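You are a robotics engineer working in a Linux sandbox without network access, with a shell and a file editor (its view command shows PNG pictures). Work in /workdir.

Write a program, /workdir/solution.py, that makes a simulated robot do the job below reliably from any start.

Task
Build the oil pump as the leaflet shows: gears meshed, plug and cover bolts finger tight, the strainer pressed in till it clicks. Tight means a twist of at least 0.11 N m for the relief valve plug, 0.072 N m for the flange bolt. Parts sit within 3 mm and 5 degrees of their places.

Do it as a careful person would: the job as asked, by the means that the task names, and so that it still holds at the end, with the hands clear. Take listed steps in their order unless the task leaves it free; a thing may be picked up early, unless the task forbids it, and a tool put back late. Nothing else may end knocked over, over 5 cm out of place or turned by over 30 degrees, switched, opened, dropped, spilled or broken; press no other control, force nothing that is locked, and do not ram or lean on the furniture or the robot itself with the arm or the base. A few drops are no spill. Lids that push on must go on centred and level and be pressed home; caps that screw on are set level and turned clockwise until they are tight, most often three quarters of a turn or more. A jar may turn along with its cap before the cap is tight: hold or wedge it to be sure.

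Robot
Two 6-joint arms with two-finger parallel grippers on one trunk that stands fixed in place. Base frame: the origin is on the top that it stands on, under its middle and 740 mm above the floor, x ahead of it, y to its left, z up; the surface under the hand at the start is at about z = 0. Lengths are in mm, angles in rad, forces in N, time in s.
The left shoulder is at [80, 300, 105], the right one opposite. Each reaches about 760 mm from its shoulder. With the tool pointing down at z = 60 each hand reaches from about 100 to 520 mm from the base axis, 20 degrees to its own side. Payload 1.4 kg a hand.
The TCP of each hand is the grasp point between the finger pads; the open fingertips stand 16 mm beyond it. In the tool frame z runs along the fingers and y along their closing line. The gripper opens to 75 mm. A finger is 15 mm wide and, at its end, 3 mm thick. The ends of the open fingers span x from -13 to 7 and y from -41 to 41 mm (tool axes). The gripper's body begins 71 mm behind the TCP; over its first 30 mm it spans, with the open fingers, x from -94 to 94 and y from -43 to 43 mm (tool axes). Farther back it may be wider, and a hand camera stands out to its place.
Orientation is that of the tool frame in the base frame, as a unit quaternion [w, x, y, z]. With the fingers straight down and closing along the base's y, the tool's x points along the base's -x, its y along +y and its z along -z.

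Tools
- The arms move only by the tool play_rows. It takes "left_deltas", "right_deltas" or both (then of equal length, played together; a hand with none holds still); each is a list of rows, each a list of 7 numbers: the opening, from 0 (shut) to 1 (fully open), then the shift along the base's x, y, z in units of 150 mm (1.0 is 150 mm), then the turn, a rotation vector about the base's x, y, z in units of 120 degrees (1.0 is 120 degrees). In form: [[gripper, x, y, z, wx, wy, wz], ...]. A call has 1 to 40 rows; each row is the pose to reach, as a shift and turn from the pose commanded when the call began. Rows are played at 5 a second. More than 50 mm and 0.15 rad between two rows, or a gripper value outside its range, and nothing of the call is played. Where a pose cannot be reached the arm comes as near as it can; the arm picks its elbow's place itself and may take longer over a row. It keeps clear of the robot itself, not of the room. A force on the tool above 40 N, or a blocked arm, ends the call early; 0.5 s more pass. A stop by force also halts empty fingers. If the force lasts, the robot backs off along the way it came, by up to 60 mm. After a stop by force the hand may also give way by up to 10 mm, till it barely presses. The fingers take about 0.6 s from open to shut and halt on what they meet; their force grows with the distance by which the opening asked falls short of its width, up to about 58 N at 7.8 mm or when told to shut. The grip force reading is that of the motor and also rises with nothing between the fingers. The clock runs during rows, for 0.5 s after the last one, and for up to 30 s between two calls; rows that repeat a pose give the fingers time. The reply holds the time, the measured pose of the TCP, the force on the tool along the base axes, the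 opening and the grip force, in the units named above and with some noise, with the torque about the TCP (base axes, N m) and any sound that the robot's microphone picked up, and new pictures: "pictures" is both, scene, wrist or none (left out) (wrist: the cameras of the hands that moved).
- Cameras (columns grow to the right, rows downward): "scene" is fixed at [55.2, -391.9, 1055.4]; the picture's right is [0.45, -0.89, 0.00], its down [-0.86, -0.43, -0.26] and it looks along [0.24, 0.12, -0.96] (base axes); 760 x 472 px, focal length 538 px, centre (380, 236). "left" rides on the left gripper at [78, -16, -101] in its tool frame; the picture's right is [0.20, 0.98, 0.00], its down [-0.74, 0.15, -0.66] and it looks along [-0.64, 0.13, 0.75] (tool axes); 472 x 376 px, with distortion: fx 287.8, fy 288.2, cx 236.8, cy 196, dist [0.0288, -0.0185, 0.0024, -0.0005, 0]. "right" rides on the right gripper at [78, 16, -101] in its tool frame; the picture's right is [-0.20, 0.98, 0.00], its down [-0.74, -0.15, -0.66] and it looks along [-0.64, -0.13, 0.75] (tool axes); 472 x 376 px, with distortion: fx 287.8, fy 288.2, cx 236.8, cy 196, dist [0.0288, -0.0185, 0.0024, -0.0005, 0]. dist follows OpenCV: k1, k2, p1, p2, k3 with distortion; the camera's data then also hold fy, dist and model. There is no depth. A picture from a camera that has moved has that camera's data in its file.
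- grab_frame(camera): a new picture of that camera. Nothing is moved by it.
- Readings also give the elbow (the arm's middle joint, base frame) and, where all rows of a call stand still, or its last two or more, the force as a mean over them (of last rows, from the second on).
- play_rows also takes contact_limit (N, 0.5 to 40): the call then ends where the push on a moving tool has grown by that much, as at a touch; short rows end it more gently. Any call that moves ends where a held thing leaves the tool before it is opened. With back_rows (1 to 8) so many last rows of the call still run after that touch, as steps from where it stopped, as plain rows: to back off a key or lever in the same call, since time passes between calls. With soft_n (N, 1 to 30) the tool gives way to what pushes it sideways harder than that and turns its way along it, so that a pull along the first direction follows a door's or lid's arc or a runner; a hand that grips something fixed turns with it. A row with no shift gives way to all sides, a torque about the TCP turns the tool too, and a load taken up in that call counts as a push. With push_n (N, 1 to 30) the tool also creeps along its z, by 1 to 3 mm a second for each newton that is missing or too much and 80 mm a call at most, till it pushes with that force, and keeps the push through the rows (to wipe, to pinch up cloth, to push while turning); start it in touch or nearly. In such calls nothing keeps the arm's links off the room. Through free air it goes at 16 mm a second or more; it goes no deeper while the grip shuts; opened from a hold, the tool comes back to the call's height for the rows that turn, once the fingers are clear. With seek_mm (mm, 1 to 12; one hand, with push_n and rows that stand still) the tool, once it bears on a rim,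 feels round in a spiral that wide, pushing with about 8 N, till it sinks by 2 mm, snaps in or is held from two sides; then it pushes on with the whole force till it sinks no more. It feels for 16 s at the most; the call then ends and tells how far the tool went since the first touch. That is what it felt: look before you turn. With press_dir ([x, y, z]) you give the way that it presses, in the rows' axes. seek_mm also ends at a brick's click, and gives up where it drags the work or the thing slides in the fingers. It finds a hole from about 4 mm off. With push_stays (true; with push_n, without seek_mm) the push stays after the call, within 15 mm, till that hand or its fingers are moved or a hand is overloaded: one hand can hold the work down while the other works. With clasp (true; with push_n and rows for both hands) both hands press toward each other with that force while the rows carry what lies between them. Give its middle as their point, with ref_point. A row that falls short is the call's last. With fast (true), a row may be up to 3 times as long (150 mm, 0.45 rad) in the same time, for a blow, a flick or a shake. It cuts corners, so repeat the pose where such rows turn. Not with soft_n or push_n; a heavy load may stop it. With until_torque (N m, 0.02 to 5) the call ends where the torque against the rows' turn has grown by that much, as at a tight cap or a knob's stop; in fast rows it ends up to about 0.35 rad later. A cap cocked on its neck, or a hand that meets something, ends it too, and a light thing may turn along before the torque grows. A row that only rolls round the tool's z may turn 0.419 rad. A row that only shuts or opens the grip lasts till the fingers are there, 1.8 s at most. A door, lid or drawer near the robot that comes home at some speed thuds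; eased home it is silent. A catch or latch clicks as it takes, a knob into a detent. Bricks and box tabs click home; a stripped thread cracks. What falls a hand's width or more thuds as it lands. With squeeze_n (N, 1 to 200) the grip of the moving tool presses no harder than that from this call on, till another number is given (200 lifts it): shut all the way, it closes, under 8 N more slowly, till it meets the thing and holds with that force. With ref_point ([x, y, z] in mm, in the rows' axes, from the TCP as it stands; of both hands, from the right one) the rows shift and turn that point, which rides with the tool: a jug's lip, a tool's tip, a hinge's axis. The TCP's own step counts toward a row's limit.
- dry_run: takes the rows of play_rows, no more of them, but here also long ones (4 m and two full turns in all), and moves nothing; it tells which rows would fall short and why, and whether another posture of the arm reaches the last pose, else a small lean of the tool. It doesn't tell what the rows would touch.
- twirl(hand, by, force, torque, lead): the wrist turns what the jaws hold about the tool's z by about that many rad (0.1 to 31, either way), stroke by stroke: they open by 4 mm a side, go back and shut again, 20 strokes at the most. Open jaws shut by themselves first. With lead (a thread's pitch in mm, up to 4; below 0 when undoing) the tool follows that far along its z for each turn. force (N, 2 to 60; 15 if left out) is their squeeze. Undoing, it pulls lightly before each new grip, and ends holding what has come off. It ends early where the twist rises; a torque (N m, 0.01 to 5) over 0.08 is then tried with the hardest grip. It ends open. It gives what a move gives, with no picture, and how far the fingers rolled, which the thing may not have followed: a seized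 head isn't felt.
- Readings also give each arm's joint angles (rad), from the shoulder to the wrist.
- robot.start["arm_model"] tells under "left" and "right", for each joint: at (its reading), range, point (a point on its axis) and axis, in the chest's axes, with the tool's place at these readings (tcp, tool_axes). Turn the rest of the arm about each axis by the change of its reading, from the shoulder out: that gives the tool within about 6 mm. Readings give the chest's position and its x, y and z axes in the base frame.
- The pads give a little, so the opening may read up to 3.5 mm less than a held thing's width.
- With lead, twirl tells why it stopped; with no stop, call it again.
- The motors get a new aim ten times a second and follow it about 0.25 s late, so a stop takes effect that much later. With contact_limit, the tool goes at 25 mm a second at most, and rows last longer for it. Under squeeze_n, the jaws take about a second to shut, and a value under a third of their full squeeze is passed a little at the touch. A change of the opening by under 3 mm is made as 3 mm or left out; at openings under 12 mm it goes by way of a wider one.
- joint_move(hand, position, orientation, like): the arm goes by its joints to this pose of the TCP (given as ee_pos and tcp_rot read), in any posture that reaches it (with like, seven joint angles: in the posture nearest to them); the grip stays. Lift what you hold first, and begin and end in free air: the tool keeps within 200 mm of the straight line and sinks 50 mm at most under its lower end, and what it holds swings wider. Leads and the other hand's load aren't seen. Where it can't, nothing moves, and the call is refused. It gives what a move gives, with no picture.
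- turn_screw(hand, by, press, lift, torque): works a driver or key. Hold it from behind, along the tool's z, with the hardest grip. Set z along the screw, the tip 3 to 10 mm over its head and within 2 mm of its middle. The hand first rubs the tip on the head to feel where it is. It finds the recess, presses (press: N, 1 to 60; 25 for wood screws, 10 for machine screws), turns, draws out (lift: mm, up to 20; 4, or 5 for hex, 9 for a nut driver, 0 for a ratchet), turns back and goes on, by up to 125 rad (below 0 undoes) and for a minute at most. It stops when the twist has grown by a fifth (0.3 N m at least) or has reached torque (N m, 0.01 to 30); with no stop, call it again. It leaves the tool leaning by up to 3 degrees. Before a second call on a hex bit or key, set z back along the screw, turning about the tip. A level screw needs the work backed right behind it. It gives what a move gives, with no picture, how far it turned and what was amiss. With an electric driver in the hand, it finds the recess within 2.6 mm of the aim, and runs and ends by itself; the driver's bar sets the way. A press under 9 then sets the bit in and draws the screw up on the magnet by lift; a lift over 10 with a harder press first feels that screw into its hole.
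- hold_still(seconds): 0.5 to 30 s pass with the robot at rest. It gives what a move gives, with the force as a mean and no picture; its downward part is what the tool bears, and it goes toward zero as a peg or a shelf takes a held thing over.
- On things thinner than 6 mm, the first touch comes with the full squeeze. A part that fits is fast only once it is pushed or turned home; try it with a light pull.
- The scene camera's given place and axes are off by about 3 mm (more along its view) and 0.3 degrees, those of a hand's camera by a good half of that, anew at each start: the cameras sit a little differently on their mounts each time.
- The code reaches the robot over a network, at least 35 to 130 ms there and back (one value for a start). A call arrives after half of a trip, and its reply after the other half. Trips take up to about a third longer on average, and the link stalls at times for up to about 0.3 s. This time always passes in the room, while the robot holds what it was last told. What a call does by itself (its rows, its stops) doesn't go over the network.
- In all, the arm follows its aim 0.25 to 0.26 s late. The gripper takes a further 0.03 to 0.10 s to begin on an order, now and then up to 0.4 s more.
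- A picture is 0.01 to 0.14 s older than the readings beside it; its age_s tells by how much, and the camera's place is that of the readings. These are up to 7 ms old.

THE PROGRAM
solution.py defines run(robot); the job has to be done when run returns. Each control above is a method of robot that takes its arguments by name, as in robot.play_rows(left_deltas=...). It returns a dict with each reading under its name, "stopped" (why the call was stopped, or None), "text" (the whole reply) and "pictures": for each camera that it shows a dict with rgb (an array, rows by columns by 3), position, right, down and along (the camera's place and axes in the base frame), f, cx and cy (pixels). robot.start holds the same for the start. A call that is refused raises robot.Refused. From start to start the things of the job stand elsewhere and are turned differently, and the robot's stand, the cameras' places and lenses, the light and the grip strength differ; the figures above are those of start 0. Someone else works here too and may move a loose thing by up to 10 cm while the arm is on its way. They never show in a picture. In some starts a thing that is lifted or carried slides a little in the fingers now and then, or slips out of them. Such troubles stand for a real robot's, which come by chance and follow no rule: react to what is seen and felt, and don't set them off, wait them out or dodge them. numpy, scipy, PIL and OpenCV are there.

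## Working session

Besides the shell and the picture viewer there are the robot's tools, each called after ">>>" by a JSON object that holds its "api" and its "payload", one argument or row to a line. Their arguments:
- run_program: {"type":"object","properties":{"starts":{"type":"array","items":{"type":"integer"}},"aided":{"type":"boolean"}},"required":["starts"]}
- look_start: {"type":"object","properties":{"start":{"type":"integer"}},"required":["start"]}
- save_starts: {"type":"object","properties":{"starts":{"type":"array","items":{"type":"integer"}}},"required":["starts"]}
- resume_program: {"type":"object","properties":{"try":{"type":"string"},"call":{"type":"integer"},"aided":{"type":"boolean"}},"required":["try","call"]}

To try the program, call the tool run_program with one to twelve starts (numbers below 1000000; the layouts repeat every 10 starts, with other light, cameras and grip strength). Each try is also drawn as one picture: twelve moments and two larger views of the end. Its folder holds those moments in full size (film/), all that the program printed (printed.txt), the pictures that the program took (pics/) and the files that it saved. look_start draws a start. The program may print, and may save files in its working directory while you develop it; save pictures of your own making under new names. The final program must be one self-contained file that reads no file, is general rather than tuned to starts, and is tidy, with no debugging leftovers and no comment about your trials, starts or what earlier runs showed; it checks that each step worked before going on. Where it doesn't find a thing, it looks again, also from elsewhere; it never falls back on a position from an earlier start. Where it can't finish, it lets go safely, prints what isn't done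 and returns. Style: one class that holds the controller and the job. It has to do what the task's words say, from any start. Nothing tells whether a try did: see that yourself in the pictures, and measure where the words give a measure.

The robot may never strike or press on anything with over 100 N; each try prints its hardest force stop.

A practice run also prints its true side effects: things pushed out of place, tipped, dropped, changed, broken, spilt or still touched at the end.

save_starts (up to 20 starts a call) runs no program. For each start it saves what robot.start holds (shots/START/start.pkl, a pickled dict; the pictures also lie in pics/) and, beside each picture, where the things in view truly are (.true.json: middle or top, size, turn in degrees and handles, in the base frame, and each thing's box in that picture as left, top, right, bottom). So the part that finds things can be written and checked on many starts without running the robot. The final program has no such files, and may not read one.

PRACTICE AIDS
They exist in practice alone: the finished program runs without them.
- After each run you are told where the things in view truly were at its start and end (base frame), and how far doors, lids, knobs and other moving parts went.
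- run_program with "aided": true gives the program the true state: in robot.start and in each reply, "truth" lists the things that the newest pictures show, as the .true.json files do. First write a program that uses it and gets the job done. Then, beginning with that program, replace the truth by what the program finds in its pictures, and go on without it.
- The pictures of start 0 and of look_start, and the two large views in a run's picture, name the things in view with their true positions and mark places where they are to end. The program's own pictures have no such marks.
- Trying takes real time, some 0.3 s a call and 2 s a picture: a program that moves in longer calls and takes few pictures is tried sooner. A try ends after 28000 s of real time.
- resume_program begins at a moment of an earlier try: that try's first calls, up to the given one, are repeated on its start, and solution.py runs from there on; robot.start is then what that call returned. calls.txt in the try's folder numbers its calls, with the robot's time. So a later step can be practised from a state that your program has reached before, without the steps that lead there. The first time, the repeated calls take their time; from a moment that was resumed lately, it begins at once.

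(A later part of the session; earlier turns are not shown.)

```bash
cd /workdir/dev; cat m5_run.py
```

```text
    # ------------------------------------------------------------ finding a lost part

    def lose(self, part):
        """Notes that a part is not where it was thought to be."""
        part.update(on=None, at=self.where(part))
        need(False, f"the {part['kind']} is lost")

    def clues(self, kind):
        """For each pixel of the newest view, what is known left out: its likeness to a part's colour, and its edges."""
        view, back = self.view, inv(self.camera(self.view))
        known = [(shape(bulk(PARTS[part["kind"]])), back @ self.where(part)) for part in self.parts if part["on"] in self.stands]
        known += [(shape(LEAFLET), back @ self.stands["leaflet"])] if "leaflet" in self.stands else []
        free = unhidden(view, known + self.screens(view)[:1])[..., None]
        likes = [likeness(view["colours"], colour) for colour in (colour_of(kind), BENCH, WOOD, BLUE)]
        edges = cv2.GaussianBlur(free * np.dstack([view["field"], norm(view["field"], axis=-1)]), (0, 0), 2)
        return np.dstack([free * (likes[0] / (sum(likes) + 0.02))[..., None], edges])

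    def likely_spots(self, kind, clues, centre, reach):
        """Points on level tops near a place, over which the newest view shows a part's colour and edges of all directions."""
        def mean_clues(points):
            return read(clues, project(self.view, carry(back, spots[:, None] + level(points, half)))).mean(1)

        back, half, size = inv(self.camera(self.view)), min(GRIPS[kind][0] / 2, 12), size_of(kind)
        spots = grid(*[np.arange(*span, 4) for span in AREA], np.array(TOPS) + self.bench)
        spots = spots[norm(spots[:, :2] - centre[:2], axis=1) < reach]
        points = carry(back, spots + [0, 0, half])
        spots = spots[in_picture(self.view, project(self.view, points)) & (points[:, 2] > 0) & (norm(points, axis=1) < 450)]
        spots = spots[mean_clues([(0, 0)])[:, 0] > 0.4]
        spots = spots[(self.gaps(spots + [0, 0, 6], 0) > 4) & (self.gaps(spots - [0, 0, 1.5], 0) < 0)]
        for model, where in self.screens(self.view):
            spots = spots[~hidden(carry(back, spots + [0, 0, half]), model, where, 0)]
        edges = mean_clues(np.concatenate([disc(share * size, corners=20) for share in (0.4, 0.7, 1)]))
        scores = mean_clues(disc(0.6 * half, corners=8))[:, 0] * (edges[:, 3] - norm(edges[:, 1:3], axis=1))
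        scores, chosen = scores / (1 + norm(spots[:, :2] - centre[:2], axis=1) / 400), []
        while len(chosen) < 12 and scores.max(initial=0) > 0.01:
            chosen.append(spots[scores.argmax()])
            scores[norm(spots - chosen[-1], axis=1) < size] = 0
        return chosen

    def spy(self, part, centre, reach, doubted):
        """Seeks a part in the newest view, in every way in which it can rest. Returns the best (score, stand, rest)."""
        kind, view, back = part["kind"], self.view, inv(self.camera(self.view))
        clues, model, size, period = self.clues(kind), shape(PARTS[kind]), size_of(kind), GRIPS[kind][2]
        inside = np.concatenate([0.7 * corners[::4] + 0.3 * corners.mean(0) for corners in model["solids"]])
        steps, guesses = np.linspace(-1, 1, 11) * (0.7 * size + 2), []
        spots = [spot for spot in self.likely_spots(kind, clues, centre, reach) if all(norm(spot - at) > size for at in doubted)]
        for tilt in GRIPS[kind][3] + GRIPS[kind][4]:
            rest = resting(kind, tilt)
            for spot, yaw in itertools.product(spots, np.arange(0, 2 * np.pi if tilt % 180 else period or 0.1, 0.21)):
                stands = flat(*(spot + grid(steps, steps, [0])).T, yaw)
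                poses, middle = back @ stands @ rest, back @ flat(*spot, yaw) @ rest
                blur = round(max(0.5 * (steps[1] - steps[0]) * view["focal"][0] / norm(middle[:3, 3]), 1))
                scores = (rate(view, model, middle, poses, [], blur) * np.sqrt(blur)
                          + 0.5 * read(clues[..., :1], project(view, carry(poses, inside))).mean((1, 2)))
                guesses.append((scores.max(), stands[scores.argmax()], rest))
        found, fell = [(0.0, None, None)], part["at"]
        for _, stand, rest in sorted(guesses, key=lambda guess: -guess[0])[:16]:
            part.update(on=kind, at=rest)
            stand, share = self.match(view, kind, stand, steps[1] - steps[0] + 1, [5, 5, 1, 0.03, 0.03, 0.3])
            where = back @ stand @ rest
            shown, whole = (len(showing(view, model, where, screens)[0]) for screens in (self.screens(view, kind), []))
            plain = np.sqrt(in_picture(view, project(view, carry(where, inside))).mean() * shown / (whole + 1))
            found.append((plain * (share + 0.4 * stands_out(view, model, where, colour_of(kind))), stand, rest))
        part.update(on=None, at=fell)
        return max(found, key=lambda one: one[0])

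    def hunt(self, part, seat):
        """Looks for a lost part: in the holes that it was over, then ever farther from where it was last."""
        kind, last, fell, doubted = part["kind"], part["at"], part["at"][:3, 3], []
        self.stands.pop(kind, None)
        for stand, at in [("pump", seat)] + part["hole"]:
            if norm((self.stands[stand] @ at)[:2, 3] - fell[:2]) < 20:
                part.update(on=stand, at=at)
                self.look_at(carry(self.where(part), [grip_axis(kind)])[0], away=yaw_of(self.tool()) + np.pi)
                if self.in_hole(part):
                    return
                part.update(on=None, at=last)
        for count, _ in enumerate(self.glances(fell)):
            score, stand, rest = self.spy(part, fell, np.inf, doubted)
            self.note("spied", count, score, stand is not None and np.r_[stand[:3, 3], np.degrees([yaw_of(stand), tilt_of(rest)])])
            if score > 0.65 - 0.01 * count:
                place = stand[:3, 3]
                self.look_at(place + [0, 0, 10])
                score, stand, rest = self.spy(part, place, 30, [])
                self.note("closer", score, stand is not None and np.r_[stand[:3, 3], np.degrees([yaw_of(stand), tilt_of(rest)])])
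                if score > 0.8 - 0.015 * count:
                    self.stands[kind] = stand
                    return part.update(on=kind, at=rest)
                doubted.append(place)
        need(False, f"the {kind} is not to be found")

    # ------------------------------------------------------------ taking a part

    def turns_of(self, part):
        """The turns about its axis by which a part can be gripped; a loose hexagon turns itself in the fingers."""
        period = GRIPS[part["kind"]][2]
        fixed = period == PITCH or (period == np.pi / 3 and part["on"] != part["kind"])
        return np.arange(0, 2 * np.pi - 0.01, period if fixed else rad(15))

    def free_spot(self):
        """The spot of the bench, within easy reach, that has most room round it."""
        radii, bearings = grid([270, 310, 350], rad(np.arange(-30, 71, 8))).T
        spots = np.c_[self.hub + radii[:, None] * np.c_[np.cos(bearings), np.sin(bearings)], np.full(len(radii), self.bench)]
        around = spots[:, None] + level(np.r_[disc(45, corners=8), disc(95, corners=12), [(0, 0)]], 15)
        return spots[(self.gaps(around, 0) * np.r_[[3] * 8, [1] * 12, 9]).sum(1).argmax()]

    def plan_grip(self, part, seat):
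        """The best grip on a part, its width, and where the part has to be set down on its way, if anywhere."""
        def any_turn(costs):
            return costs if kind == "cover" else costs.min(-1, keepdims=True)

        kind, station = part["kind"], None
        grips, widths, faults = grips_on(kind, self.turns_of(part))
        ends = [part["at"]] + ([part["at"] @ other_end(kind)] if part["on"] == kind and kind in REVERSIBLE else [])
        here = self.strain((self.stands[part["on"]] @ ends)[:, None, None] @ grips, widths + 12, 25) + 10 * (abs(grips[..., 2, 1]) > 0.9)
        there = faults + any_turn(self.strain(self.stands["pump"] @ seat @ grips, widths + 6, 22))
        costs = here + there
        if part["on"] == kind and costs.min() > 18:
            # Let go at a tilt near one of its firm rests, a part comes to rest there.
            rests = GRIPS[kind][3]
            tilts = rests + ((6,) if rests[0] == 0 else ()) + ((110,) if rests[-1] else ())
            spot = self.free_spot()
            stations = np.array([flat(*spot, self.bearing(pose(spot)) + rad([0, 90, 180, 270])) @ resting(kind, tilt) for tilt in tilts])
            falls = abs(np.subtract.outer(tilts, rests)).argmin(1)
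            stops = any_turn(self.strain(stations[:, :, None, None] @ grips, widths + 10, 15))
            onward = there
            for _ in range(3):
                detours = 12 + stops + (stops + onward).min((2, 3), keepdims=True)[falls]
                onward = np.minimum(there, detours.min((0, 1)))
            costs = here + onward
        end, lean, turn = np.unravel_index(costs.argmin(), costs.shape)
        if costs[end, lean, turn] < (here + there)[end, lean, turn]:
            station = stations.reshape(-1, 4, 4)[detours[:, :, lean, turn % detours.shape[3]].argmin()]
        self.note("grip", kind, np.degrees(np.r_[LEANS, 9, 9][lean]), end, turn, costs.min(), here[end, lean, turn], station is not None and np.degrees(tilt_of(station)))
        need(costs.min() < HOPELESS, f"the {kind} is out of reach")
        part["at"] = ends[end]
        return grips[lean, turn], widths[lean, 0], station

    def see_source(self, part, slack):
        """Measures a part that is to be taken. Tells whether it is where it was."""
        if not self.see(part["on"], slack):
            return False
        period = GRIPS[part["kind"]][2]
        if part["on"] in STOCK:
            turns = np.linspace(-period / 2, period / 2, 13)
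            if self.see_part(part, SOCKETED, grid([0], [0], [0], [0], [0], turns), 0.3 if period else 1) < 0.3:
                self.lose(part)
        return True

    def come_over(self, part, seat):
        """Brings the open hand above a part, following its stand if that has been moved."""
        stand = part["on"]
        for _ in range(4):
            if stand not in self.stands:
                self.seek(stand)
            self.look_at(carry(self.where(part), [grip_axis(part["kind"])])[0])
            if self.see_source(part, 12):
                return
            self.note("MOVED", stand)
            if stand == part["kind"]:
                self.lose(part)
            need(stand != "pump", "the pump is not to be seen")
            before = self.stands[stand][:2, 3]
            if not self.find(stand, [self.view], before, 130):
                self.seek(stand, before)
        need(False, f"the {stand} does not show well enough")

    def take(self, part, seat):
        """Picks a part up. Returns where it has to be set down to be gripped anew, if anywhere."""
        kind, stand = part["kind"], part["on"]
        self.come_over(part, seat)
        grip, width, station = self.plan_grip(part, seat)
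        tall = carry(self.where(part), corners_of(kind))[:, 2].max() - carry(self.where(part) @ grip, [TIP])[0, 2]
        above = pose([0, 0, tall + 7])
        self.travel(above @ self.where(part) @ grip, width + (18 if abs(grip[2, 1]) > 0.9 else 12))
        self.settle(above @ self.where(part) @ grip, look=True)
        need(self.see_source(part, 4), f"the {stand} has moved")
        if norm(difference(above @ self.where(part) @ grip, self.tool())[:2]) > 3:
            self.settle(above @ self.where(part) @ grip, 2.5)
        self.settle(self.where(part) @ grip, 1.3)
        self.grip(0, look=True)
        self.see(stand)
        self.note("shut", self.width(), self.state["right_finger_force"], twist(inv(self.where(part) @ grip) @ self.tool()))
        need(-4.5 < self.width() - width < (3 if stand == kind else 1), f"the fingers did not shut on the {kind}")
        sunk = max({"pump": DECK + LID, kind: 0}.get(stand, BLOCK_TOP) - part["at"][2, 3], 0)
        at = inv(self.tool()) @ self.where(part)
        if kind != "cover":
            period = PITCH if "gear" in kind else 1e-3
            at = at @ flat(0, 0, 0, period * np.round(np.arctan2(-at[1, 0], at[1, 1]) / period))
        part.update(on="hand", at=at, width=self.width(), shows=0.0)
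        self.doubt = 0.5
        self.rise(sunk + 6, 3, 0.7)
        self.rise(14, look=True)
        self.see_held(part)
        return station

    def see_held(self, part):
        """Measures how a part sits in the fingers; it may have slid in them."""
        before, near = part["at"], np.linspace(-2.1, 2.1, 7) if not part["shows"] else [-0.7, 0, 0.7]
        share = self.see_part(part, HELD if tilt_of(before) > rad(147) else HELD_ASLANT, grid(near, near, [0], [0], [0], [0]))
        if share < max(0.55, 0.8 * part["shows"]):
            swing = inv(before)[:3, 1]
            slides = [np.r_[inv(before)[:3, :3] @ [x, 0, z], angle * swing]
                      for x, z, angle in grid(np.arange(-4, 4.1), [-2, 0, 2, 4, 6], rad(np.arange(-24, 25, 3)))]
            fitted, part["at"] = part["at"], before
            better = self.see_part(part, SLID, slides, share + 0.08)
            if better <= share + 0.08:
                part["at"] = fitted
            self.note("SLID?", share, better)
            share = max(share, better)
        part["shows"] = max(share, (part["shows"] + share) / 2)

    def let_go(self, part, stand, rest):
        opening = self.width() + 9.5
        part.update(on=stand, at=rest)
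        self.grip(opening)
        self.doubt = 0.5
        self.rise(32, look=True)

    def set_down(self, part, station=None):
        """Lays the held part on the bench, in a given pose or else as it is held."""
        kind = part["kind"]
        if station is None:
            turn = pose(-self.where(part)[:3, 3]) @ self.where(part)
            station = pose(self.free_spot() - [0, 0, carry(turn, corners_of(kind))[:, 2].min()]) @ turn
        station = self.handiest(part, station)
        self.travel(pose([0, 0, 14]) @ station @ inv(part["at"]), look=True)
        self.see_held(part)
        self.settle(pose([0, 0, 8]) @ station @ inv(part["at"]), 2.5)
        self.rise(-10, 1.5, 0.3)
        self.let_go(part, None, station)

    # ------------------------------------------------------------ fitting a part

    def seat_for(self, kind, axis, height):
        """The pose of a part in its hole; the idler is turned to mesh with the drive gear."""
        drive = next(part for part in self.parts if part["kind"] == "drive gear")
        return flat(*axis, height, PITCH / 2 - yaw_of(drive["at"]) if kind == "idler gear" else 0)

    def handiest(self, part, goal):
        """Of the turns in which the held part fits a place, the one that suits the arm best."""
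        goals = goal @ flat(0, 0, 0, np.arange(0, 2 * np.pi - 0.01, GRIPS[part["kind"]][2] if "gear" in part["kind"] or part["kind"] == "cover" else rad(15)))
        return goals[self.strain(goals @ inv(part["at"]), self.width() + 7, 18).argmin()]

    def over(self, part, seat, height):
        """The tool's pose with the held part some way above a seat."""
        return self.stands["pump"] @ seat @ pose([0, 0, height]) @ inv(part["at"])

    def off(self, part, seat):
        return twist(inv(self.stands["pump"] @ seat) @ self.where(part))

    def hover(self, part, seat):
        for _ in range(3):
            self.settle(self.over(part, seat, 3.5), pivot=part["at"][:3, 3], look=True)
            need(self.see("pump", 3), "the pump is not to be seen")
            self.see_held(part)
            self.note("hover", self.off(part, seat))
            if norm(self.off(part, seat)[:2]) < 1.3:
                break

    def sink(self, part, seat, depth):
        """Rocks the held part down into its hole. Tells how deep it went."""
        line = self.line(self.over(part, seat, -depth), 1.0)
        self.steer(np.r_[line, [line[-1]] * 3], part["at"][:3, 3], np.r_[np.ones(len(line)), 0.7, 0.4, 0], look=True)
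        self.see("pump")
        self.note("sunk", depth, self.off(part, seat), self.state["right_force"])
        return -self.off(part, seat)[2]

    def insert(self, part, seat, depth):
        """Carries the held part to the pump and leads it from the hole's mouth down to a seat. Returns the mouth."""
        kind = part["kind"]
        seat = inv(self.stands["pump"]) @ self.handiest(part, self.stands["pump"] @ seat) @ pose([0, 0, depth])
        self.travel(self.over(part, seat, max(DECK - seat[2, 3], 0) + 14), look=True)
        need(self.see("pump", 8), "the pump is not to be seen")
        self.see_held(part)
        for aside in FEELING:
            self.hover(part, seat)
            aim = seat @ pose([*aside, 0])
            if (depth < 9 or self.sink(part, aim, 6) > 3) and self.sink(part, aim, depth + 2.5 * (kind in THREADS)) > depth - 3:
                return seat
        need(False, f"the {kind} does not go in")

    def press_home(self, part, seat, depth):
        """Pushes the held part on till it clicks."""
        for beyond in (7, 11, 15, 19):
            if not self.clicked:
                self.sink(part, seat, depth + beyond)
        self.steer(self.line(self.over(part, seat, -depth - 1), 2), TIP, 0)

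    def shows_colour(self, part, points):
        """The share of some points on the pump that show a part's hue."""
        colours = read(self.view["colours"], project(self.view, carry(inv(self.camera(self.view)) @ self.stands["pump"], points)))
        along = colours @ colour_of(part["kind"]) / norm(colour_of(part["kind"]))
        return np.mean(along > np.maximum(0.85 * norm(colours, axis=1), 0.27))

    def in_tower(self, part):
        """Looks straight down the tower's bore. Tells whether the part is what shows there."""
        tower = self.stands["pump"] @ pose([*TOWER, DECK + 175])
        goals = pose(tower[:3, 3]) @ heading(self.bearing(tower) + rad(np.arange(-90, 91, 30)), -0.35) @ pose(-self.mount[:3, 3])
        self.travel(goals[self.strain(goals, 75, 5).argmin()], 75, look=True)
        bore = np.concatenate([disc(radius, *TOWER, 12) for radius in (2, 4, 5.5, 7)])
        share = self.see("pump", 8, part) and self.shows_colour(part, level(bore, DECK - 10))
        self.note("bore", share)
        return share > 0.2

    def in_hole(self, part):
        """Tells whether a part is in the hole where it is thought to be, and measures how deep."""
        kind, rest, near = part["kind"], part["at"], [-0.7, 0, 0.7]
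        if not self.see(part["on"], 5, part):
            return False
        if part["on"] == "pump" and kind in ("plunger", "spring"):
            sight = inv(self.stands["pump"]) @ self.camera(self.view)[:, 3] - [*TOWER, DECK, 1]
            self.note("proud", self.shows_colour(part, [(*TOWER, z) for z in range(82, 88)]), sight[:3])
            if norm(sight[:2]) < 0.6 * sight[2] or self.shows_colour(part, [(*TOWER, z) for z in range(82, 88)]) < 0.7:
                return self.in_tower(part)
            part["at"] = flat(*TOWER, 58)
        reach = min(GRIPS[kind][2] / 2, 0.06 if kind == "cover" else 1)
        turns = np.linspace(-reach, reach, 13 if reach else 1)
        for heights, spread, least in (([0], 1.5, 0.5), (np.arange(0, 30, 1.0), 10, 0.45)):
            share = self.see_part(part, [0.6, 0.6, spread, 0.005, 0.005, 0.01 + reach], grid(near, near, heights, [0], [0], turns), least)
            self.note("seated", share, twist(inv(rest) @ part["at"]))
            if share > least:
                return True
        return False
```

```bash
cd /workdir/dev; cat m6_screw.py m7_all.py devlog.py x17.py build.sh
```

```text
    # ------------------------------------------------------------ screwing

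    def see_cover(self):
        """Measures the cover anew, as a bolt draws it into line."""
        cover, near = next(part for part in self.parts if part["kind"] == "cover"), [-0.7, 0, 0.7]
        self.see("pump", 2, cover)
        self.see_part(cover, [1, 1, 0.3, 0.002, 0.002, 0.05], grid(near, near, [0], [0], [0], np.linspace(-0.04, 0.04, 9)), 0.4)
        self.see("pump")

    def round_head(self, part, angles):
        """Upright tool pose(s) on a screw's head, turned by angles from the arm's plane."""
        head = self.where(part) @ pose(grip_axis(part["kind"]))
        return pose(head[:3, 3]) @ heading(self.bearing(head) + angles) @ pose([-1.5, 0, -16])

    def roll(self, part):
        """The angle of round_head at which the hand stands."""
        return wrap(yaw_of(self.tool()) + np.pi - self.bearing(self.where(part)))

    def wind_back(self, part):
        """Turns the open fingers back to a pair of flats, measures the head and shuts the fingers on it."""
        def flats(limit):
            return limit - (limit + self.bearing(self.where(part)) - yaw_of(self.where(part))) % (np.pi / 3)

        start, now = flats(rad(100)), self.roll(part)
        self.grip(1.16 * GRIPS[part["kind"]][0] + 9)
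        self.glide(self.round_head(part, np.linspace(now, start, 2 + int(abs(start - now) / 0.115))[1:]), look=True)
        self.see("pump", 3, part)
        self.see_part(part, [0.2, 0.2, 1.0, 0.002, 0.002, 1], grid([0], [0], [0], [0], [0], np.linspace(-0.5, 0.5, 13)))
        goal = self.round_head(part, flats(min(start + rad(30), rad(106))))
        miss = twist(inv(goal) @ self.tool())
        if norm(miss * [0.6, 0.5, 1, 0, 0, 12]) > 1.4:
            self.settle(goal, 1.5, step=20)
        self.grip(0)
        return miss

    def turn_head(self, part, by, step, **limits):
        """Turns the gripped head clockwise. Returns how far it went."""
        before, start = self.roll(part), self.tool_at(self.aim)
        angles = np.r_[np.linspace(0, by, 2 + int(by / step))[1:], by, by]
        axis, lead = self.where(part)[:3, 3], THREADS[part["kind"]][0] / (2 * np.pi)
        self.steer(flat(*axis[:2], axis[2] - lead * angles, -angles) @ pose(-axis) @ start, TIP, 0, **limits)
        turned = before - self.roll(part)
        part["at"] = part["at"] @ flat(0, 0, -lead * turned, -turned)
        return turned

    def stroke_head(self, part, frictions):
        """One stroke of the hand. Tells whether the screw is now tight."""
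        end, wanted = rad(-88), THREADS[part["kind"]][1]
        self.turn_head(part, self.roll(part) - end, 0.14, until_torque=0.17)
        if not self.state["stopped"]:
            frictions.append(self.state["right_wrist_torque"][2])
            return False
        width, grown, most = self.width(), 0.0, 0.0
        while self.roll(part) > end and self.turn_head(part, rad(5 if grown > 0.1 else 12), 0.1) > rad(-3):
            grown = self.state["right_wrist_torque"][2] - np.median(frictions or [0.1])
            most = max(most, grown)
            self.note("twist", grown, self.width())
            if most > wanted or (most > 0.2 and self.width() > width + 0.5):
                return True
        return False

    def tighten(self, part, home, strokes=24):
        """Screws a plug or bolt down, stroke by stroke, till it is tight."""
        kind, frictions, top = part["kind"], [], part["at"][2, 3]
        self.travel(pose([0, 0, 18]) @ self.round_head(part, 0), 1.16 * GRIPS[kind][0] + 9)
        self.settle(self.round_head(part, 0), 2)
        for count in range(strokes):
            miss = self.wind_back(part)
            height, width = part["at"][2, 3], self.width()
            need(count < 6 or height < top - 1.2, f"the {kind} has not caught its thread")
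            tight = self.stroke_head(part, frictions)
            self.note("stroke", count, height, width, miss, frictions[-1:], self.state["right_force"])
            if tight and height < home + 2.2:
                self.turn_head(part, rad(-3), 0.1)
                self.let_go(part, "pump", part["at"])
                return
        self.let_go(part, "pump", part["at"])
        need(strokes < 24, f"the {kind} does not get tight")


    # ------------------------------------------------------------ the whole job

    def place(self, part, axis, mouth, loose, home):
        """Brings a part from wherever it is into its seat."""
        kind = part["kind"]
        seat = self.seat_for(kind, axis, loose)
        for _ in range(4):
            station = None if part["on"] == "hand" else self.take(part, seat)
            if station is None:
                break
            self.set_down(part, station)
            self.hunt(part, seat)
        need(part["on"] == "hand", f"no grip on the {kind} suits its seat")
        seat = self.insert(part, seat, mouth - loose)
        if kind == "strainer":
            self.press_home(part, seat, mouth - loose)
        rest = loose if kind in THREADS else home
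        self.let_go(part, "pump", pose([0, 0, rest - mouth]) @ seat)
        if not self.in_hole(part):
            self.lose(part)
        need(self.clicked if kind == "strainer" else part["at"][2, 3] < rest + 2.5, f"the {kind} is not home")

    def attempt(self, part, axis, mouth, loose, home):
        """Carries a step of the leaflet on from wherever its part is."""
        kind = part["kind"]
        if part["on"] is None:
            self.hunt(part, self.seat_for(kind, axis, loose if kind in THREADS else home))
        fast = self.clicked if kind == "strainer" else part["at"][2, 3] < (loose - 1.5 if kind in THREADS else home + 2.5)
        if part["on"] != "pump" or not fast:
            self.clicked = False
            self.place(part, axis, mouth, loose, home)
        if kind == "bolt":
            self.see_cover()
        if kind in THREADS:
            self.tighten(part, home)

    def fit(self, kind, *seat):
        """One step of the leaflet; what goes wrong in it is made good, a few times over."""
        part = next(part for part in self.parts if part["kind"] == kind and part["on"] != "pump")
        for again in range(7):
            try:
                if again:
                    self.back_off(again % 3 == 0)
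                return self.attempt(part, *seat)
            except (RuntimeError, self.robot.Refused) as trouble:
                self.note("TROUBLE", trouble)
                need(again < 6, trouble)

    def back_off(self, empty):
        """Gets the hand clear of whatever it was working on; if so told, it lays its load down."""
        held = [part for part in self.parts if part["on"] == "hand"]
        if not held:
            self.grip(max(self.width() + 9, self.opening))
        self.rise(30, 4, 0.7)
        if held and empty:
            self.set_down(held[0])

    def build(self):
        left = list(STEPS)
        try:
            self.park_left()
            self.survey()
            while left:
                self.fit(*left[0])
                left.pop(0)
        except (RuntimeError, self.robot.Refused) as trouble:
            print(f"Gave up: {trouble}. Not done: {', '.join(step[0] for step in left)}.")
        try:
            self.back_off(True)
        except (RuntimeError, self.robot.Refused) as trouble:
            print(f"The hand may not be clear: {trouble}.")


def run(robot):
    PumpBuilder(robot).build()

import pickle, time, sys, traceback, copy
np.set_printoptions(suppress=True, linewidth=200, precision=1)
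class Logged:
    def __init__(s, robot): s.r = robot; s.log = []; s.start = robot.start; s.Refused = robot.Refused; s.out = open('notes.txt', 'w'); s.fits = []; s.base = 0
    def __getattr__(s, name):
        def f(**k):
            r = getattr(s.r, name)(**k); s.log.append((name, k, r))
            if r.get('time_s', 0) > getattr(type(s), 'cap', 2300): raise TimeoutError('cap')
            if r.get('stopped'): print(f'   [{len(s.log)}] STOP', r['stopped'][:90], file=s.out)
            if 'out of reach' in r['text']: print(f'   [{len(s.log)}] REACH', r['text'].split('out of reach')[1][40:140], file=s.out)
            if r.get('heard'): print(f'   [{len(s.log)}] HEARD', r['heard'], file=s.out)
            return r
        return f
    def save(s):
        s.out.close()
        for _, _, r in s.log:
            for p in (r.get('pictures') or {}).values(): p['rgb'] = cv2.imencode('.png', p['rgb'])[1]
        pickle.dump((s.start, s.log), open('log.pkl', 'wb')); pickle.dump(s.fits, open('fits.pkl', 'wb'))
def fmt(x):
    if isinstance(x, np.ndarray) and x.shape == (6,): return str(x * [1,1,1,57.3,57.3,57.3] + 0)
    return f'{x:.2f}' if isinstance(x, float) else str(x)
TN = {'drive gear': 'drive', 'bolt': 'flange'}
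class Dev(PumpBuilder):
    def note(s, *w):
        if isinstance(w[-1], tuple): w = w[:-1]
        if w[0] in ('see', 'part', 'MOVED', 'spied', 'closer'): s.robot.fits.append((len(s.robot.log), w[:3], s.snapshot()))
        if w[0] in ('sunk', 'seated', 'proud', 'shut', 'stroke', 'hover', 'spied', 'closer'): w = w + (s.true(),)
        print(f'[{len(s.robot.log)}|{s.state["time_s"]:.0f}]', *map(fmt, w), file=s.robot.out, flush=True)
    def true(s):
        at = s.tool()[:3, 3]; T = [t for r in [x[2] for x in s.robot.log if x[2].get('pictures')][-1:] for t in r.get('truth', []) if TN.get(s.kind, s.kind) in t['name']]
        t = min(T, key=lambda t: norm(t['centre'] - at), default=None)
        return t and f"T{[int(x) for x in t['centre'][:2]]} z{[int(x) for x in t['foot_top_z']]} y{t['yaw']:.0f} t{t['tilt']}"
    def snapshot(s): return copy.deepcopy({k: v for k, v in s.__dict__.items() if k not in ('robot', 'state', 'view')})
    def keep(s, name):
        pickle.dump(s.snapshot(), open(name + '.state', 'wb')); print('KEPT', name, 'after call', len(s.robot.log), file=s.robot.out)
    @classmethod
    def back(c, L, path):
        s = c.__new__(c); s.__dict__.update(pickle.load(open('/workdir/runs/' + path + '.state', 'rb'))); s.robot = L; s.state = L.start; s.view = None; return s
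    def part(s, kind, on=None): return next(p for p in s.parts if p['kind'] == kind and (p['on'] != 'pump' if on is None else p['on'] == on))
    def fit(s, *step):
        s.kind = step[0]; k = sum(p['on'] == 'pump' for p in s.parts); s.keep(f's{k}'); s.note('=====', step[0]); return PumpBuilder.fit(s, *step)
def guarded(L, f):
    try: f(); print('END', L.log[-1][2].get('time_s'))
    except Exception as e: traceback.print_exc(file=L.out); print('FAILED', len(L.log), repr(e))
    finally: L.save()
import os, random
START=int(os.getcwd().split('start')[-1]) if 'start' in os.getcwd() else 0
DROPS={1:(0,3,6,9,13),2:(1,4,5,10),3:(2,3,7,8,11),4:(0,4,5,12,13),5:(1,2,6,9,8)}
class Drop(Dev):
    def tighten(s, part, home): return Dev.tighten(s, part, home, 1)
    def insert(s, part, seat, depth):
        k=sum(p['on']=='pump' for p in s.parts)
        if k in s.drops and not part.get('dropped'):
            part['dropped']=True; rng=random.Random(START*20+k); real=s.robot.r
            class Cut:
                def play_rows(_, right_deltas, **kw):
                    n=max(1,int(len(right_deltas)*rng.uniform(0.15,0.55))); rows=right_deltas[:n+2]
                    for r in rows[n:]: r[0]=min(1,(s.width()+14)/75)
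                    return real.play_rows(right_deltas=rows, **kw)
            S=s.handiest(part,s.stands['pump']@seat); s.robot.r=Cut()
            try: s.travel(pose([0,0,depth+max(DECK-seat[2,3]-depth,0)+14])@S@inv(part['at']))
            finally: s.robot.r=real; s.aim=s.angles(); s.opening=min(75,part['width']+14)
            s.note('DROPPED',s.where(part)[:3,3]); s.lose(part)
        return Dev.insert(s, part, seat, depth)
    def fit(s, *step):
        part = s.part(step[0])
        try: Dev.fit(s, *step)
        except RuntimeError as e:
            s.note('TROUBLE', 'GAVE UP', e, s.true()); s.back_off(True)
            part.update(on='pump', at=flat(*step[1], step[4]))
def run(robot):
    L=Logged(robot); j=(Drop if START%10 in DROPS else Dev)(L); j.drops=DROPS.get(START%10); guarded(L, j.build)
#!/bin/sh
# usage: build.sh [dev footer files...]
cd /workdir/dev
if [ $# -eq 0 ]; then cat m[0-9]_*.py | grep -v '^ *self\.note(' | python3 -c "import sys; print(sys.stdin.read().replace('    def note(self, *what):\n        pass\n\n',''),end='')" > ../solution.py
else cat m[0-9]_*.py devlog.py "$@" > ../solution.py; fi
python3 -m py_compile ../solution.py
```

View /workdir/v/a.png

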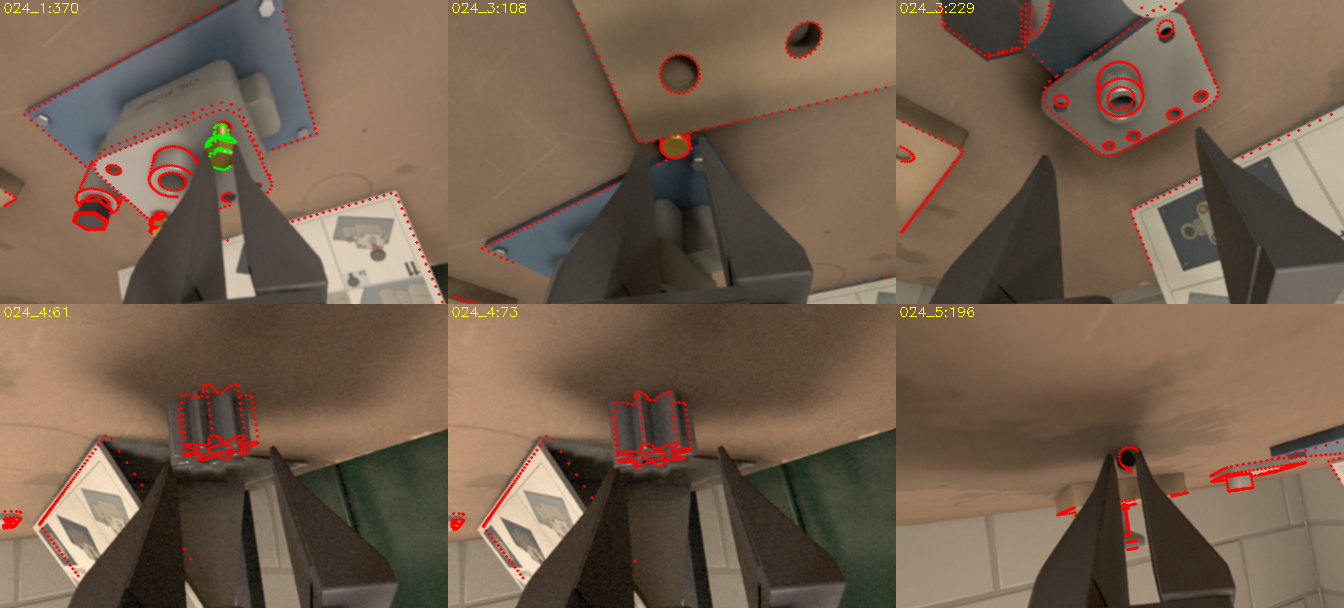

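```bash
cd /workdir/dev; cat n.sh; ./n.sh 024_4 52 100 | cut -c1-170
```

```text
#!/bin/bash
# n.sh run from to [grep -v pattern]
grep -v -E "^KEPT|${4:- see | part }" /workdir/runs/${1/_/_start}/notes.txt | awk -F'[][|]' -v a=$2 -v b=$3 '$2+0>=a && $2+0<=b' | sed -E 's/\|[0-9]+\]/]/; s/ +/ /g; s/\[ /[/g; s/\. / /g; s/-0 /0 /g; s/ \]/]/g' | cut -c1-130
[52] SLID? 0.29 0.77
[53] hover [2 -1.3 2.8 -0.1 -0.3 -0.2] T[354, -140] z[50, 104] y-90 t0
[54] hover [-0.2 -0.2 2.1 0.1 0 0.1] T[352, -141] z[49, 103] y-90 t0
[55] sunk 6 [0.2 -0.1 -7.2 -0.2 0 0.1] [2.7, 1.1, -1.7] T[352, -141] z[40, 94] y-90 t0
[56] sunk 13.00 [0.7 -0.3 -12 -0.2 -0.2 -0.1] [-5.8, -4.1, -3.5] T[353, -140] z[35, 89] y-90 t0
[58] seated 0.87 [0.1 -0.1 -0.4 -0.1 0.1 0] T[353, -140] z[18, 72] y-90 t0
[58] ===== idler gear
[59] grip idler gear 40.00 0 0 15.97 5.85 False
[61] TROUBLE the idler gear has moved
[64] grip idler gear 40.00 0 0 16.07 5.95 False
[74] shut 28.00 51.80 [-2.8 0.3 -1.5 -0.2 -0.3 0.2] T[400, 149] z[1, 27] y-51 t0
[74] TROUBLE the fingers did not shut on the idler gear
[77] grip idler gear 40.00 0 1 12.70 2.58 False
[82] shut 38.90 50.90 [4.6 1.5 -0.3 -1.5 0.3 -1.6] T[401, 148] z[0, 26] y-52 t0
[86] hover [-3 -1.4 2.4 -0.2 0.5 -0.2] T[360, -170] z[78, 105] y-67 t2
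[87] hover [-0.8 -0.1 3.5 -0.1 0.3 -0.1] T[361, -168] z[79, 105] y-66 t1
[88] sunk 6 [2.5 -0.2 -3.4 -0.1 -0.5 -0.1] [1.3, 0.1, 0.3] T[363, -168] z[72, 99] y-72 t1
[89] sunk 12.00 [10 0.5 -3.5 0.4 -2.5 0.1] [-4.3, -1.6, 2.8] T[368, -165] z[71, 98] y-72 t1
[90] SLID? 0.54 0.40
[90] hover [-2 0.1 2.1 -0.2 3 -4.8] T[359, -170] z[77, 106] y-72 t4
[91] hover [-0.2 -0.1 2.7 0.1 0.7 -0.6] T[360, -171] z[78, 105] y-68 t2
[92] sunk 6 [2.7 -1.1 -3.2 0.3 -0.6 -0.5] [-4.9, -0.7, -2.0] T[363, -171] z[72, 98] y-68 t0
[93] sunk 12.00 [9.6 -1 -3.2 0 -2.6 -0.3] [-3.2, -3.3, 3.8] T[368, -168] z[70, 99] y-69 t3
[94] SLID? 0.51 0.49
[94] hover [-2.3 2.3 1.6 0.2 4.2 2.4] T[358, -170] z[75, 105] y-68 t6
[95] SLID? 0.51 0.46
[95] hover [-1.7 0.6 2.5 -0.6 0.4 1.2] T[358, -172] z[76, 103] y-70 t2
[96] SLID? 0.53 0.45
[96] hover [-0.1 -0.6 3.1 -0.3 0.5 0] T[360, -172] z[77, 104] y-71 t2
[97] sunk 6 [5 -0.7 -1.8 -0.1 -1.3 0] [2.0, 0.0, 0.9] T[363, -171] z[71, 98] y-72 t1
[98] hover [-0.6 1.1 3.3 -0.3 1.8 -0.1] T[359, -170] z[76, 104] y-72 t3
[99] sunk 6 [5 -0.6 -1.5 0.1 -1.1 -0.2] [-3.9, -1.2, -0.6] T[365, -170] z[71, 98] y-72 t1
[100] SLID? 0.48 0.46
[100] hover [0.2 1.8 3.4 -0.1 1.6 1] T[359, -170] z[76, 104] y-72 t2
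```

```bash
cd /workdir/dev; ./n.sh 024_5 185 215 | cut -c1-170; echo; ./n.sh 024_3 100 125 | cut -c1-170; cat lib.py ov.py
```

```text
[185] spied 0 1.30 [321.2 -366.7 -1.7 -13.9 90] T[319, -359] z[-2, 12] y-103 t90
[186] closer 0.95 [319.4 -367.3 -1.6 -13.7 90] T[319, -359] z[-2, 12] y-103 t90
[187] grip dowel -45.00 1 12 18.11 2.16 6.00
 [196] STOP stopped in row 1 (right hand): the force on the tool passed its limit at 40 N (the reading
[196] shut 11.50 0.00 [-2 -3.1 -0.2 0.6 -0.7 -0.2] T[325, -365] z[-2, 12] y-112 t90
[198] SLID? 0.19 0.45
[199] SLID? 0.40 0.39
 [205] STOP stopped in row 7 (right hand): the held thing left the tool; the commanded pose is now the
[205] TROUBLE the dowel is lost
[208] spied 0 0.69 [140.2 -518.2 -1.4 134.3 90] T[266, -312] z[0, 11] y-34 t90
[209] closer 0.32 [146.8 -538.5 -1.3 -45.6 90] T[266, -312] z[0, 11] y-34 t90
[210] spied 1 1.30 [266.9 -319.8 -1.9 -123.5 90] T[266, -312] z[0, 11] y-34 t90
[211] closer 1.14 [266.6 -319.1 -1.6 55.2 90] T[266, -312] z[0, 11] y-34 t90
[212] grip dowel 60.00 1 0 22.17 4.53 6.00

[100] DROPPED [293.1 -155 91.8]
[100] TROUBLE the plunger is lost
[103] spied 0 0.87 [251.9 -156.4 0.3 2.8 0] T[250, -150] z[0, 22] y-53 t0
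[104] closer 0.93 [249.5 -155.2 0.3 -5.2 0] T[250, -150] z[0, 22] y-53 t0
[105] grip plunger 7.00 0 2 3.01 1.14 False
[109] TROUBLE the hand rests on something
[112] grip plunger 7.00 0 2 3.48 1.62 False
[116] TROUBLE the hand rests on something
[119] grip plunger 7.00 0 3 4.21 2.34 False
[122] TROUBLE the hand rests on something
[125] grip plunger 7.00 0 2 3.52 1.66 False
import pickle,os
_d=os.path.dirname(os.path.abspath(__file__))
import glob
exec(compile(''.join(open(f).read() for f in sorted(glob.glob(_d+'/m[0-9]_*.py'))),'/workdir/solution.py','exec'))
np.set_printoptions(suppress=True,linewidth=200,precision=2)
MOUNT = frame([78, 16.4, -101.5], [[-0.2028, 0.9792, 0], [-0.7389, -0.153, -0.6562], [-0.6425, -0.133, 0.7546]])
def load(run): return pickle.load(open(f'/workdir/runs/{run}/log.pkl','rb'))
def campose(p): return frame(p['position'],[p['right'],p['down'],p['along']])
def canvas(view,sc=3,gam=.7): return cv2.resize((255*(np.clip(view['rgb'],0,255)/255)**gam).astype(np.uint8),None,fx=sc,fy=sc,interpolation=cv2.INTER_CUBIC)
def dots(im,view,model,where,screens=(),col=(255,0,0)):
    sc=im.shape[1]/view['rgb'].shape[1]
    for p in project(view,carry(where,showing(view,model,where,screens)[0])): cv2.circle(im,tuple(int(x) for x in((p+.5)*sc-.5)*16),14,col,-1,cv2.LINE_AA,4)
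    return im
def save(path,im): cv2.imwrite('/workdir/v/'+path,np.ascontiguousarray(im[...,::-1]))
def tile(ims,cols):
    h=max(i.shape[0] for i in ims); w=max(i.shape[1] for i in ims); W=np.zeros((h*-(-len(ims)//cols),w*cols,3),np.uint8)
    for k,i in enumerate(ims): W[k//cols*h:k//cols*h+i.shape[0],k%cols*w:k%cols*w+i.shape[1]]=i
    return W
def angles_of(ch,r):
    return inverse(ch,campose(r['pictures']['right'])@inv(MOUNT),np.array(r['right_joint angles'])[JOINTS])[0]
OFF0=rad([0,-.5,1.1,-.6,-1.55,-4.6]); M0=MOUNT.copy(); M0[:3,3]=[81.8,17.5,-102.5]
def views_of(run,off=OFF0,M=M0):
    st,log=load(run); ch=chain_of(st,'right'); V={}
    for n,tag,k,r,c in log:
        if r.get('pictures') and 'right' in r['pictures'] and 'right_ee_pos' in r:
            v=develop(r['pictures']['right']); v['q']=angles_of(ch,r); v['camera']=pose([0,0,2])@forward(ch,v['q']+off)[0]@M
            v['screens']=[(shape(bulk(gripper(r['right_gripper_width']))),inv(M))]; V[tag]=v
    return st,V
class R: pass
def replay(run):
    st,log=load(run); r=R(); r.start=st; j=PumpBuilder(r); V=[]; T={}
    for n,k,rep in log:
        j.state=rep
        if rep.get('pictures'): j.take_in(rep['pictures']['right']); V.append(j.view)
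        for t in rep.get('truth',[]): T[t['name'].replace('wide ','').replace('pump ','')]=t
    return j,V,T
def xyy(P): return np.r_[P[:3,3],np.degrees(yaw_of(P)),np.degrees(tilt_of(P))].round(1)
def overlay(j,v,sc=2):
    im=canvas(v,sc)
    for s,W in dict(j.stands,hand=None).items():
        if j.pieces(s): dots(im,v,shape(j.pieces(s)),inv(j.mount) if s=='hand' else inv(j.camera(v))@W,j.screens(v,s),(0,255,0) if s=='hand' else (255,0,0))
    return im

def rgb_of(p): return p['rgb'] if p['rgb'].ndim==3 else cv2.imdecode(p['rgb'],1)
_C={}
def moment(run,n,which=-1):
    """builder as it stood after the last fit on call n, with that call's picture"""
    if run not in _C: _C.clear(); _C[run]=load(run)+(pickle.load(open(f'/workdir/runs/{run}/fits.pkl','rb')),)
    st,log,fits=_C[run]
    while not (log[n-1][2].get('pictures') or {}).get('right'): n-=1
    F=[f for f in fits if f[0]==n] or [f for f in fits if f[0]<=n][-1:]
    import copy
    j=PumpBuilder.__new__(PumpBuilder); j.__dict__.update(copy.deepcopy(F[which][2])); j.stands.pop('hand',0); j.state=log[n-1][2]; p=dict(j.state['pictures']['right']); p['rgb']=rgb_of(p); j.take_in(p); return j
# usage: ov.py out cols scale [crop] run:call ...
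from lib import *
import sys
out,cols,sc=sys.argv[1],int(sys.argv[2]),float(sys.argv[3]); A=sys.argv[4:]; crop=A[0]=='crop'; ims=[]
for a in A[crop:]:
    r,n=a.split(':'); r=r.replace('_','_start')
    for k in n.split(','):
        j=moment(r,int(k)); im=overlay(j,j.view,sc)
        im=np.ascontiguousarray(im[int(70*sc):int(240*sc),int(165*sc):int(305*sc)] if crop else im[:int(320*sc)])
        cv2.putText(im,f'{r[:3]}_{r[9:]}:{k}',(3,12),0,.45,(255,255,0)); ims.append(im)
save(out,tile(ims,cols))
```

```bash
cd /workdir/dev
./n.sh 024_4 58 86 XXX | cut -c1-170; ./n.sh 024_4 100 140 | cut -c1-170 | head -40; python3 ov.py a.png 4 2.2 crop 024_4:59,61,64,66,73,77,79,82
```

```text
[58] see pump 0.95 [0.6 0.5 0 0.1 0.1 0.1]
[58] part drive gear 0.87 [0.2 0 -0.4 -0.1 0.1 0] 138
[58] seated 0.87 [0.1 -0.1 -0.4 -0.1 0.1 0] T[353, -140] z[18, 72] y-90 t0
[58] ===== idler gear
[59] see idler gear 0.99 [7.6 1.7 0.1 1.1 -0.3 -0.9]
[59] grip idler gear 40.00 0 0 15.97 5.85 False
[61] see idler gear 0.44 [1.9 -3.6 1.6 0.8 0 4.8]
[61] see idler gear 0.30 [7 -4 5.5 0.5 0.9 1.5]
[61] TROUBLE the idler gear has moved
[64] see idler gear 0.95 [2.1 0.6 0 1.2 -0.4 0.2]
[64] grip idler gear 40.00 0 0 16.07 5.95 False
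[66] see idler gear 0.41 [1.2 -3.9 1.2 0.1 0.6 6]
[66] see idler gear 0.58 [1.2 -6.6 1.5 1 -0.7 -0.3]
[74] see idler gear 0.27 [0.3 1.4 0.1 0.1 0.1 -2.6]
[74] see idler gear 0.25 [3.3 2.2 2.6 -0.1 0 0.7]
[74] shut 28.00 51.80 [-2.8 0.3 -1.5 -0.2 -0.3 0.2] T[400, 149] z[1, 27] y-51 t0
[74] TROUBLE the fingers did not shut on the idler gear
[77] see idler gear 0.96 [-8.3 4.8 -0.1 1.2 -0.3 -6.8]
[77] grip idler gear 40.00 0 1 12.70 2.58 False
[79] see idler gear 0.74 [-0.8 2.9 0.5 0.9 0.5 1.1]
[82] see idler gear 0.45 [1.2 -0.4 0.7 -0.2 0.1 -2.5]
[82] see idler gear 0.54 [2.9 1 2.6 0.1 -0.1 -1.9]
[82] shut 38.90 50.90 [4.6 1.5 -0.3 -1.5 0.3 -1.6] T[401, 148] z[0, 26] y-52 t0
[84] part idler gear 0.55 [0 -0.6 0 0.3 -0.9 -2.2] 160
[85] see pump 0.88 [2.8 0.6 0 0.3 -0.1 -0.6]
[85] part idler gear 0.64 [-0.1 0.4 0.1 -0.3 -0.6 1.6] 162
[86] see pump 0.88 [-0.7 0.7 -0.2 0.2 -0.1 0.1]
[86] part idler gear 0.60 [-0.1 0 0 -0.1 -0.1 -0.3] 160
[86] hover [-3 -1.4 2.4 -0.2 0.5 -0.2] T[360, -170] z[78, 105] y-67 t2
[100] SLID? 0.48 0.46
[100] hover [0.2 1.8 3.4 -0.1 1.6 1] T[359, -170] z[76, 104] y-72 t2
[101] SLID? 0.44 0.39
[101] hover [-0.2 0.2 3.6 -0.1 0.4 -0.8] T[359, -171] z[77, 103] y-73 t1
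[102] sunk 6 [6.2 0.3 -0.9 0 -1.6 -0.5] [4.3, 2.3, 2.8] T[363, -168] z[72, 98] y-73 t1
[103] hover [0.1 0.1 4.7 0.5 2.1 -0.8] T[359, -172] z[77, 104] y-73 t2
[104] sunk 6 [6.2 -0.4 0.1 0.3 -1.8 -0.3] [-3.0, -0.5, 0.2] T[365, -172] z[72, 98] y-72 t0
[105] SLID? 0.54 0.54
[105] hover [0.6 0.7 4 -0.1 0.1 0] T[359, -171] z[75, 102] y-72 t2
[106] sunk 6 [6.1 0.6 0.6 0 -1.8 0.1] [1.3, 0.6, 3.4] T[361, -171] z[72, 98] y-72 t1
[107] hover [-1.2 0.2 1.9 -0.2 -0.1 -0.4] T[357, -172] z[73, 100] y-72 t3
[108] sunk 6 [6 -0.1 0.6 -0.1 -1.8 -0.3] [-4.6, -1.0, -0.4] T[366, -169] z[71, 98] y-72 t1
[108] TROUBLE the idler gear does not go in
[110] SLID? 0.49 0.53
[115] spied 0 1.09 [192.8 14.8 -1.1 14.2 0] T[195, 8] z[0, 26] y-76 t0
[116] closer 0.98 [189.5 13.3 0 14.4 0] T[195, 8] z[0, 26] y-76 t0
[117] grip idler gear 0.00 0 1 0.38 0.20 False
[122] shut 39.00 50.60 [-0.4 0.5 -0.9 -0.1 -0.1 0.3] T[196, 8] z[0, 26] y-76 t0
[126] hover [2.1 0 4.1 0.2 -0.3 -0.2] T[376, -163] z[79, 104] y-113 t0
[127] hover [0.7 0.4 3.2 0.1 -0.2 0.1] T[375, -163] z[77, 103] y-112 t0
[128] sunk 6 [1.5 -0.1 -5.4 0 -0.3 -0.1] [-6.3, -1.5, -4.0] T[376, -163] z[69, 95] y-112 t0
[129] sunk 12.00 [1.2 -0.5 -12.6 0 -0.3 0] [-4.1, -1.8, -2.8] T[376, -164] z[62, 87] y-112 t0
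[131] seated 0.85 [0 -0.2 -0.6 0 0 0] T[376, -164] z[46, 72] y-112 t0
[131] ===== plunger
[132] grip plunger 0.00 0 6 1.70 0.16 False
[136] shut 14.20 51.20 [-0.6 -0.4 -0.6 0 -0.1 0.3] T[221, -195] z[14, 36] y-64 t1
[140] hover [1.5 -1.1 3.6 0.1 0 0] T[424, -211] z[76, 98] y-75 t1
```

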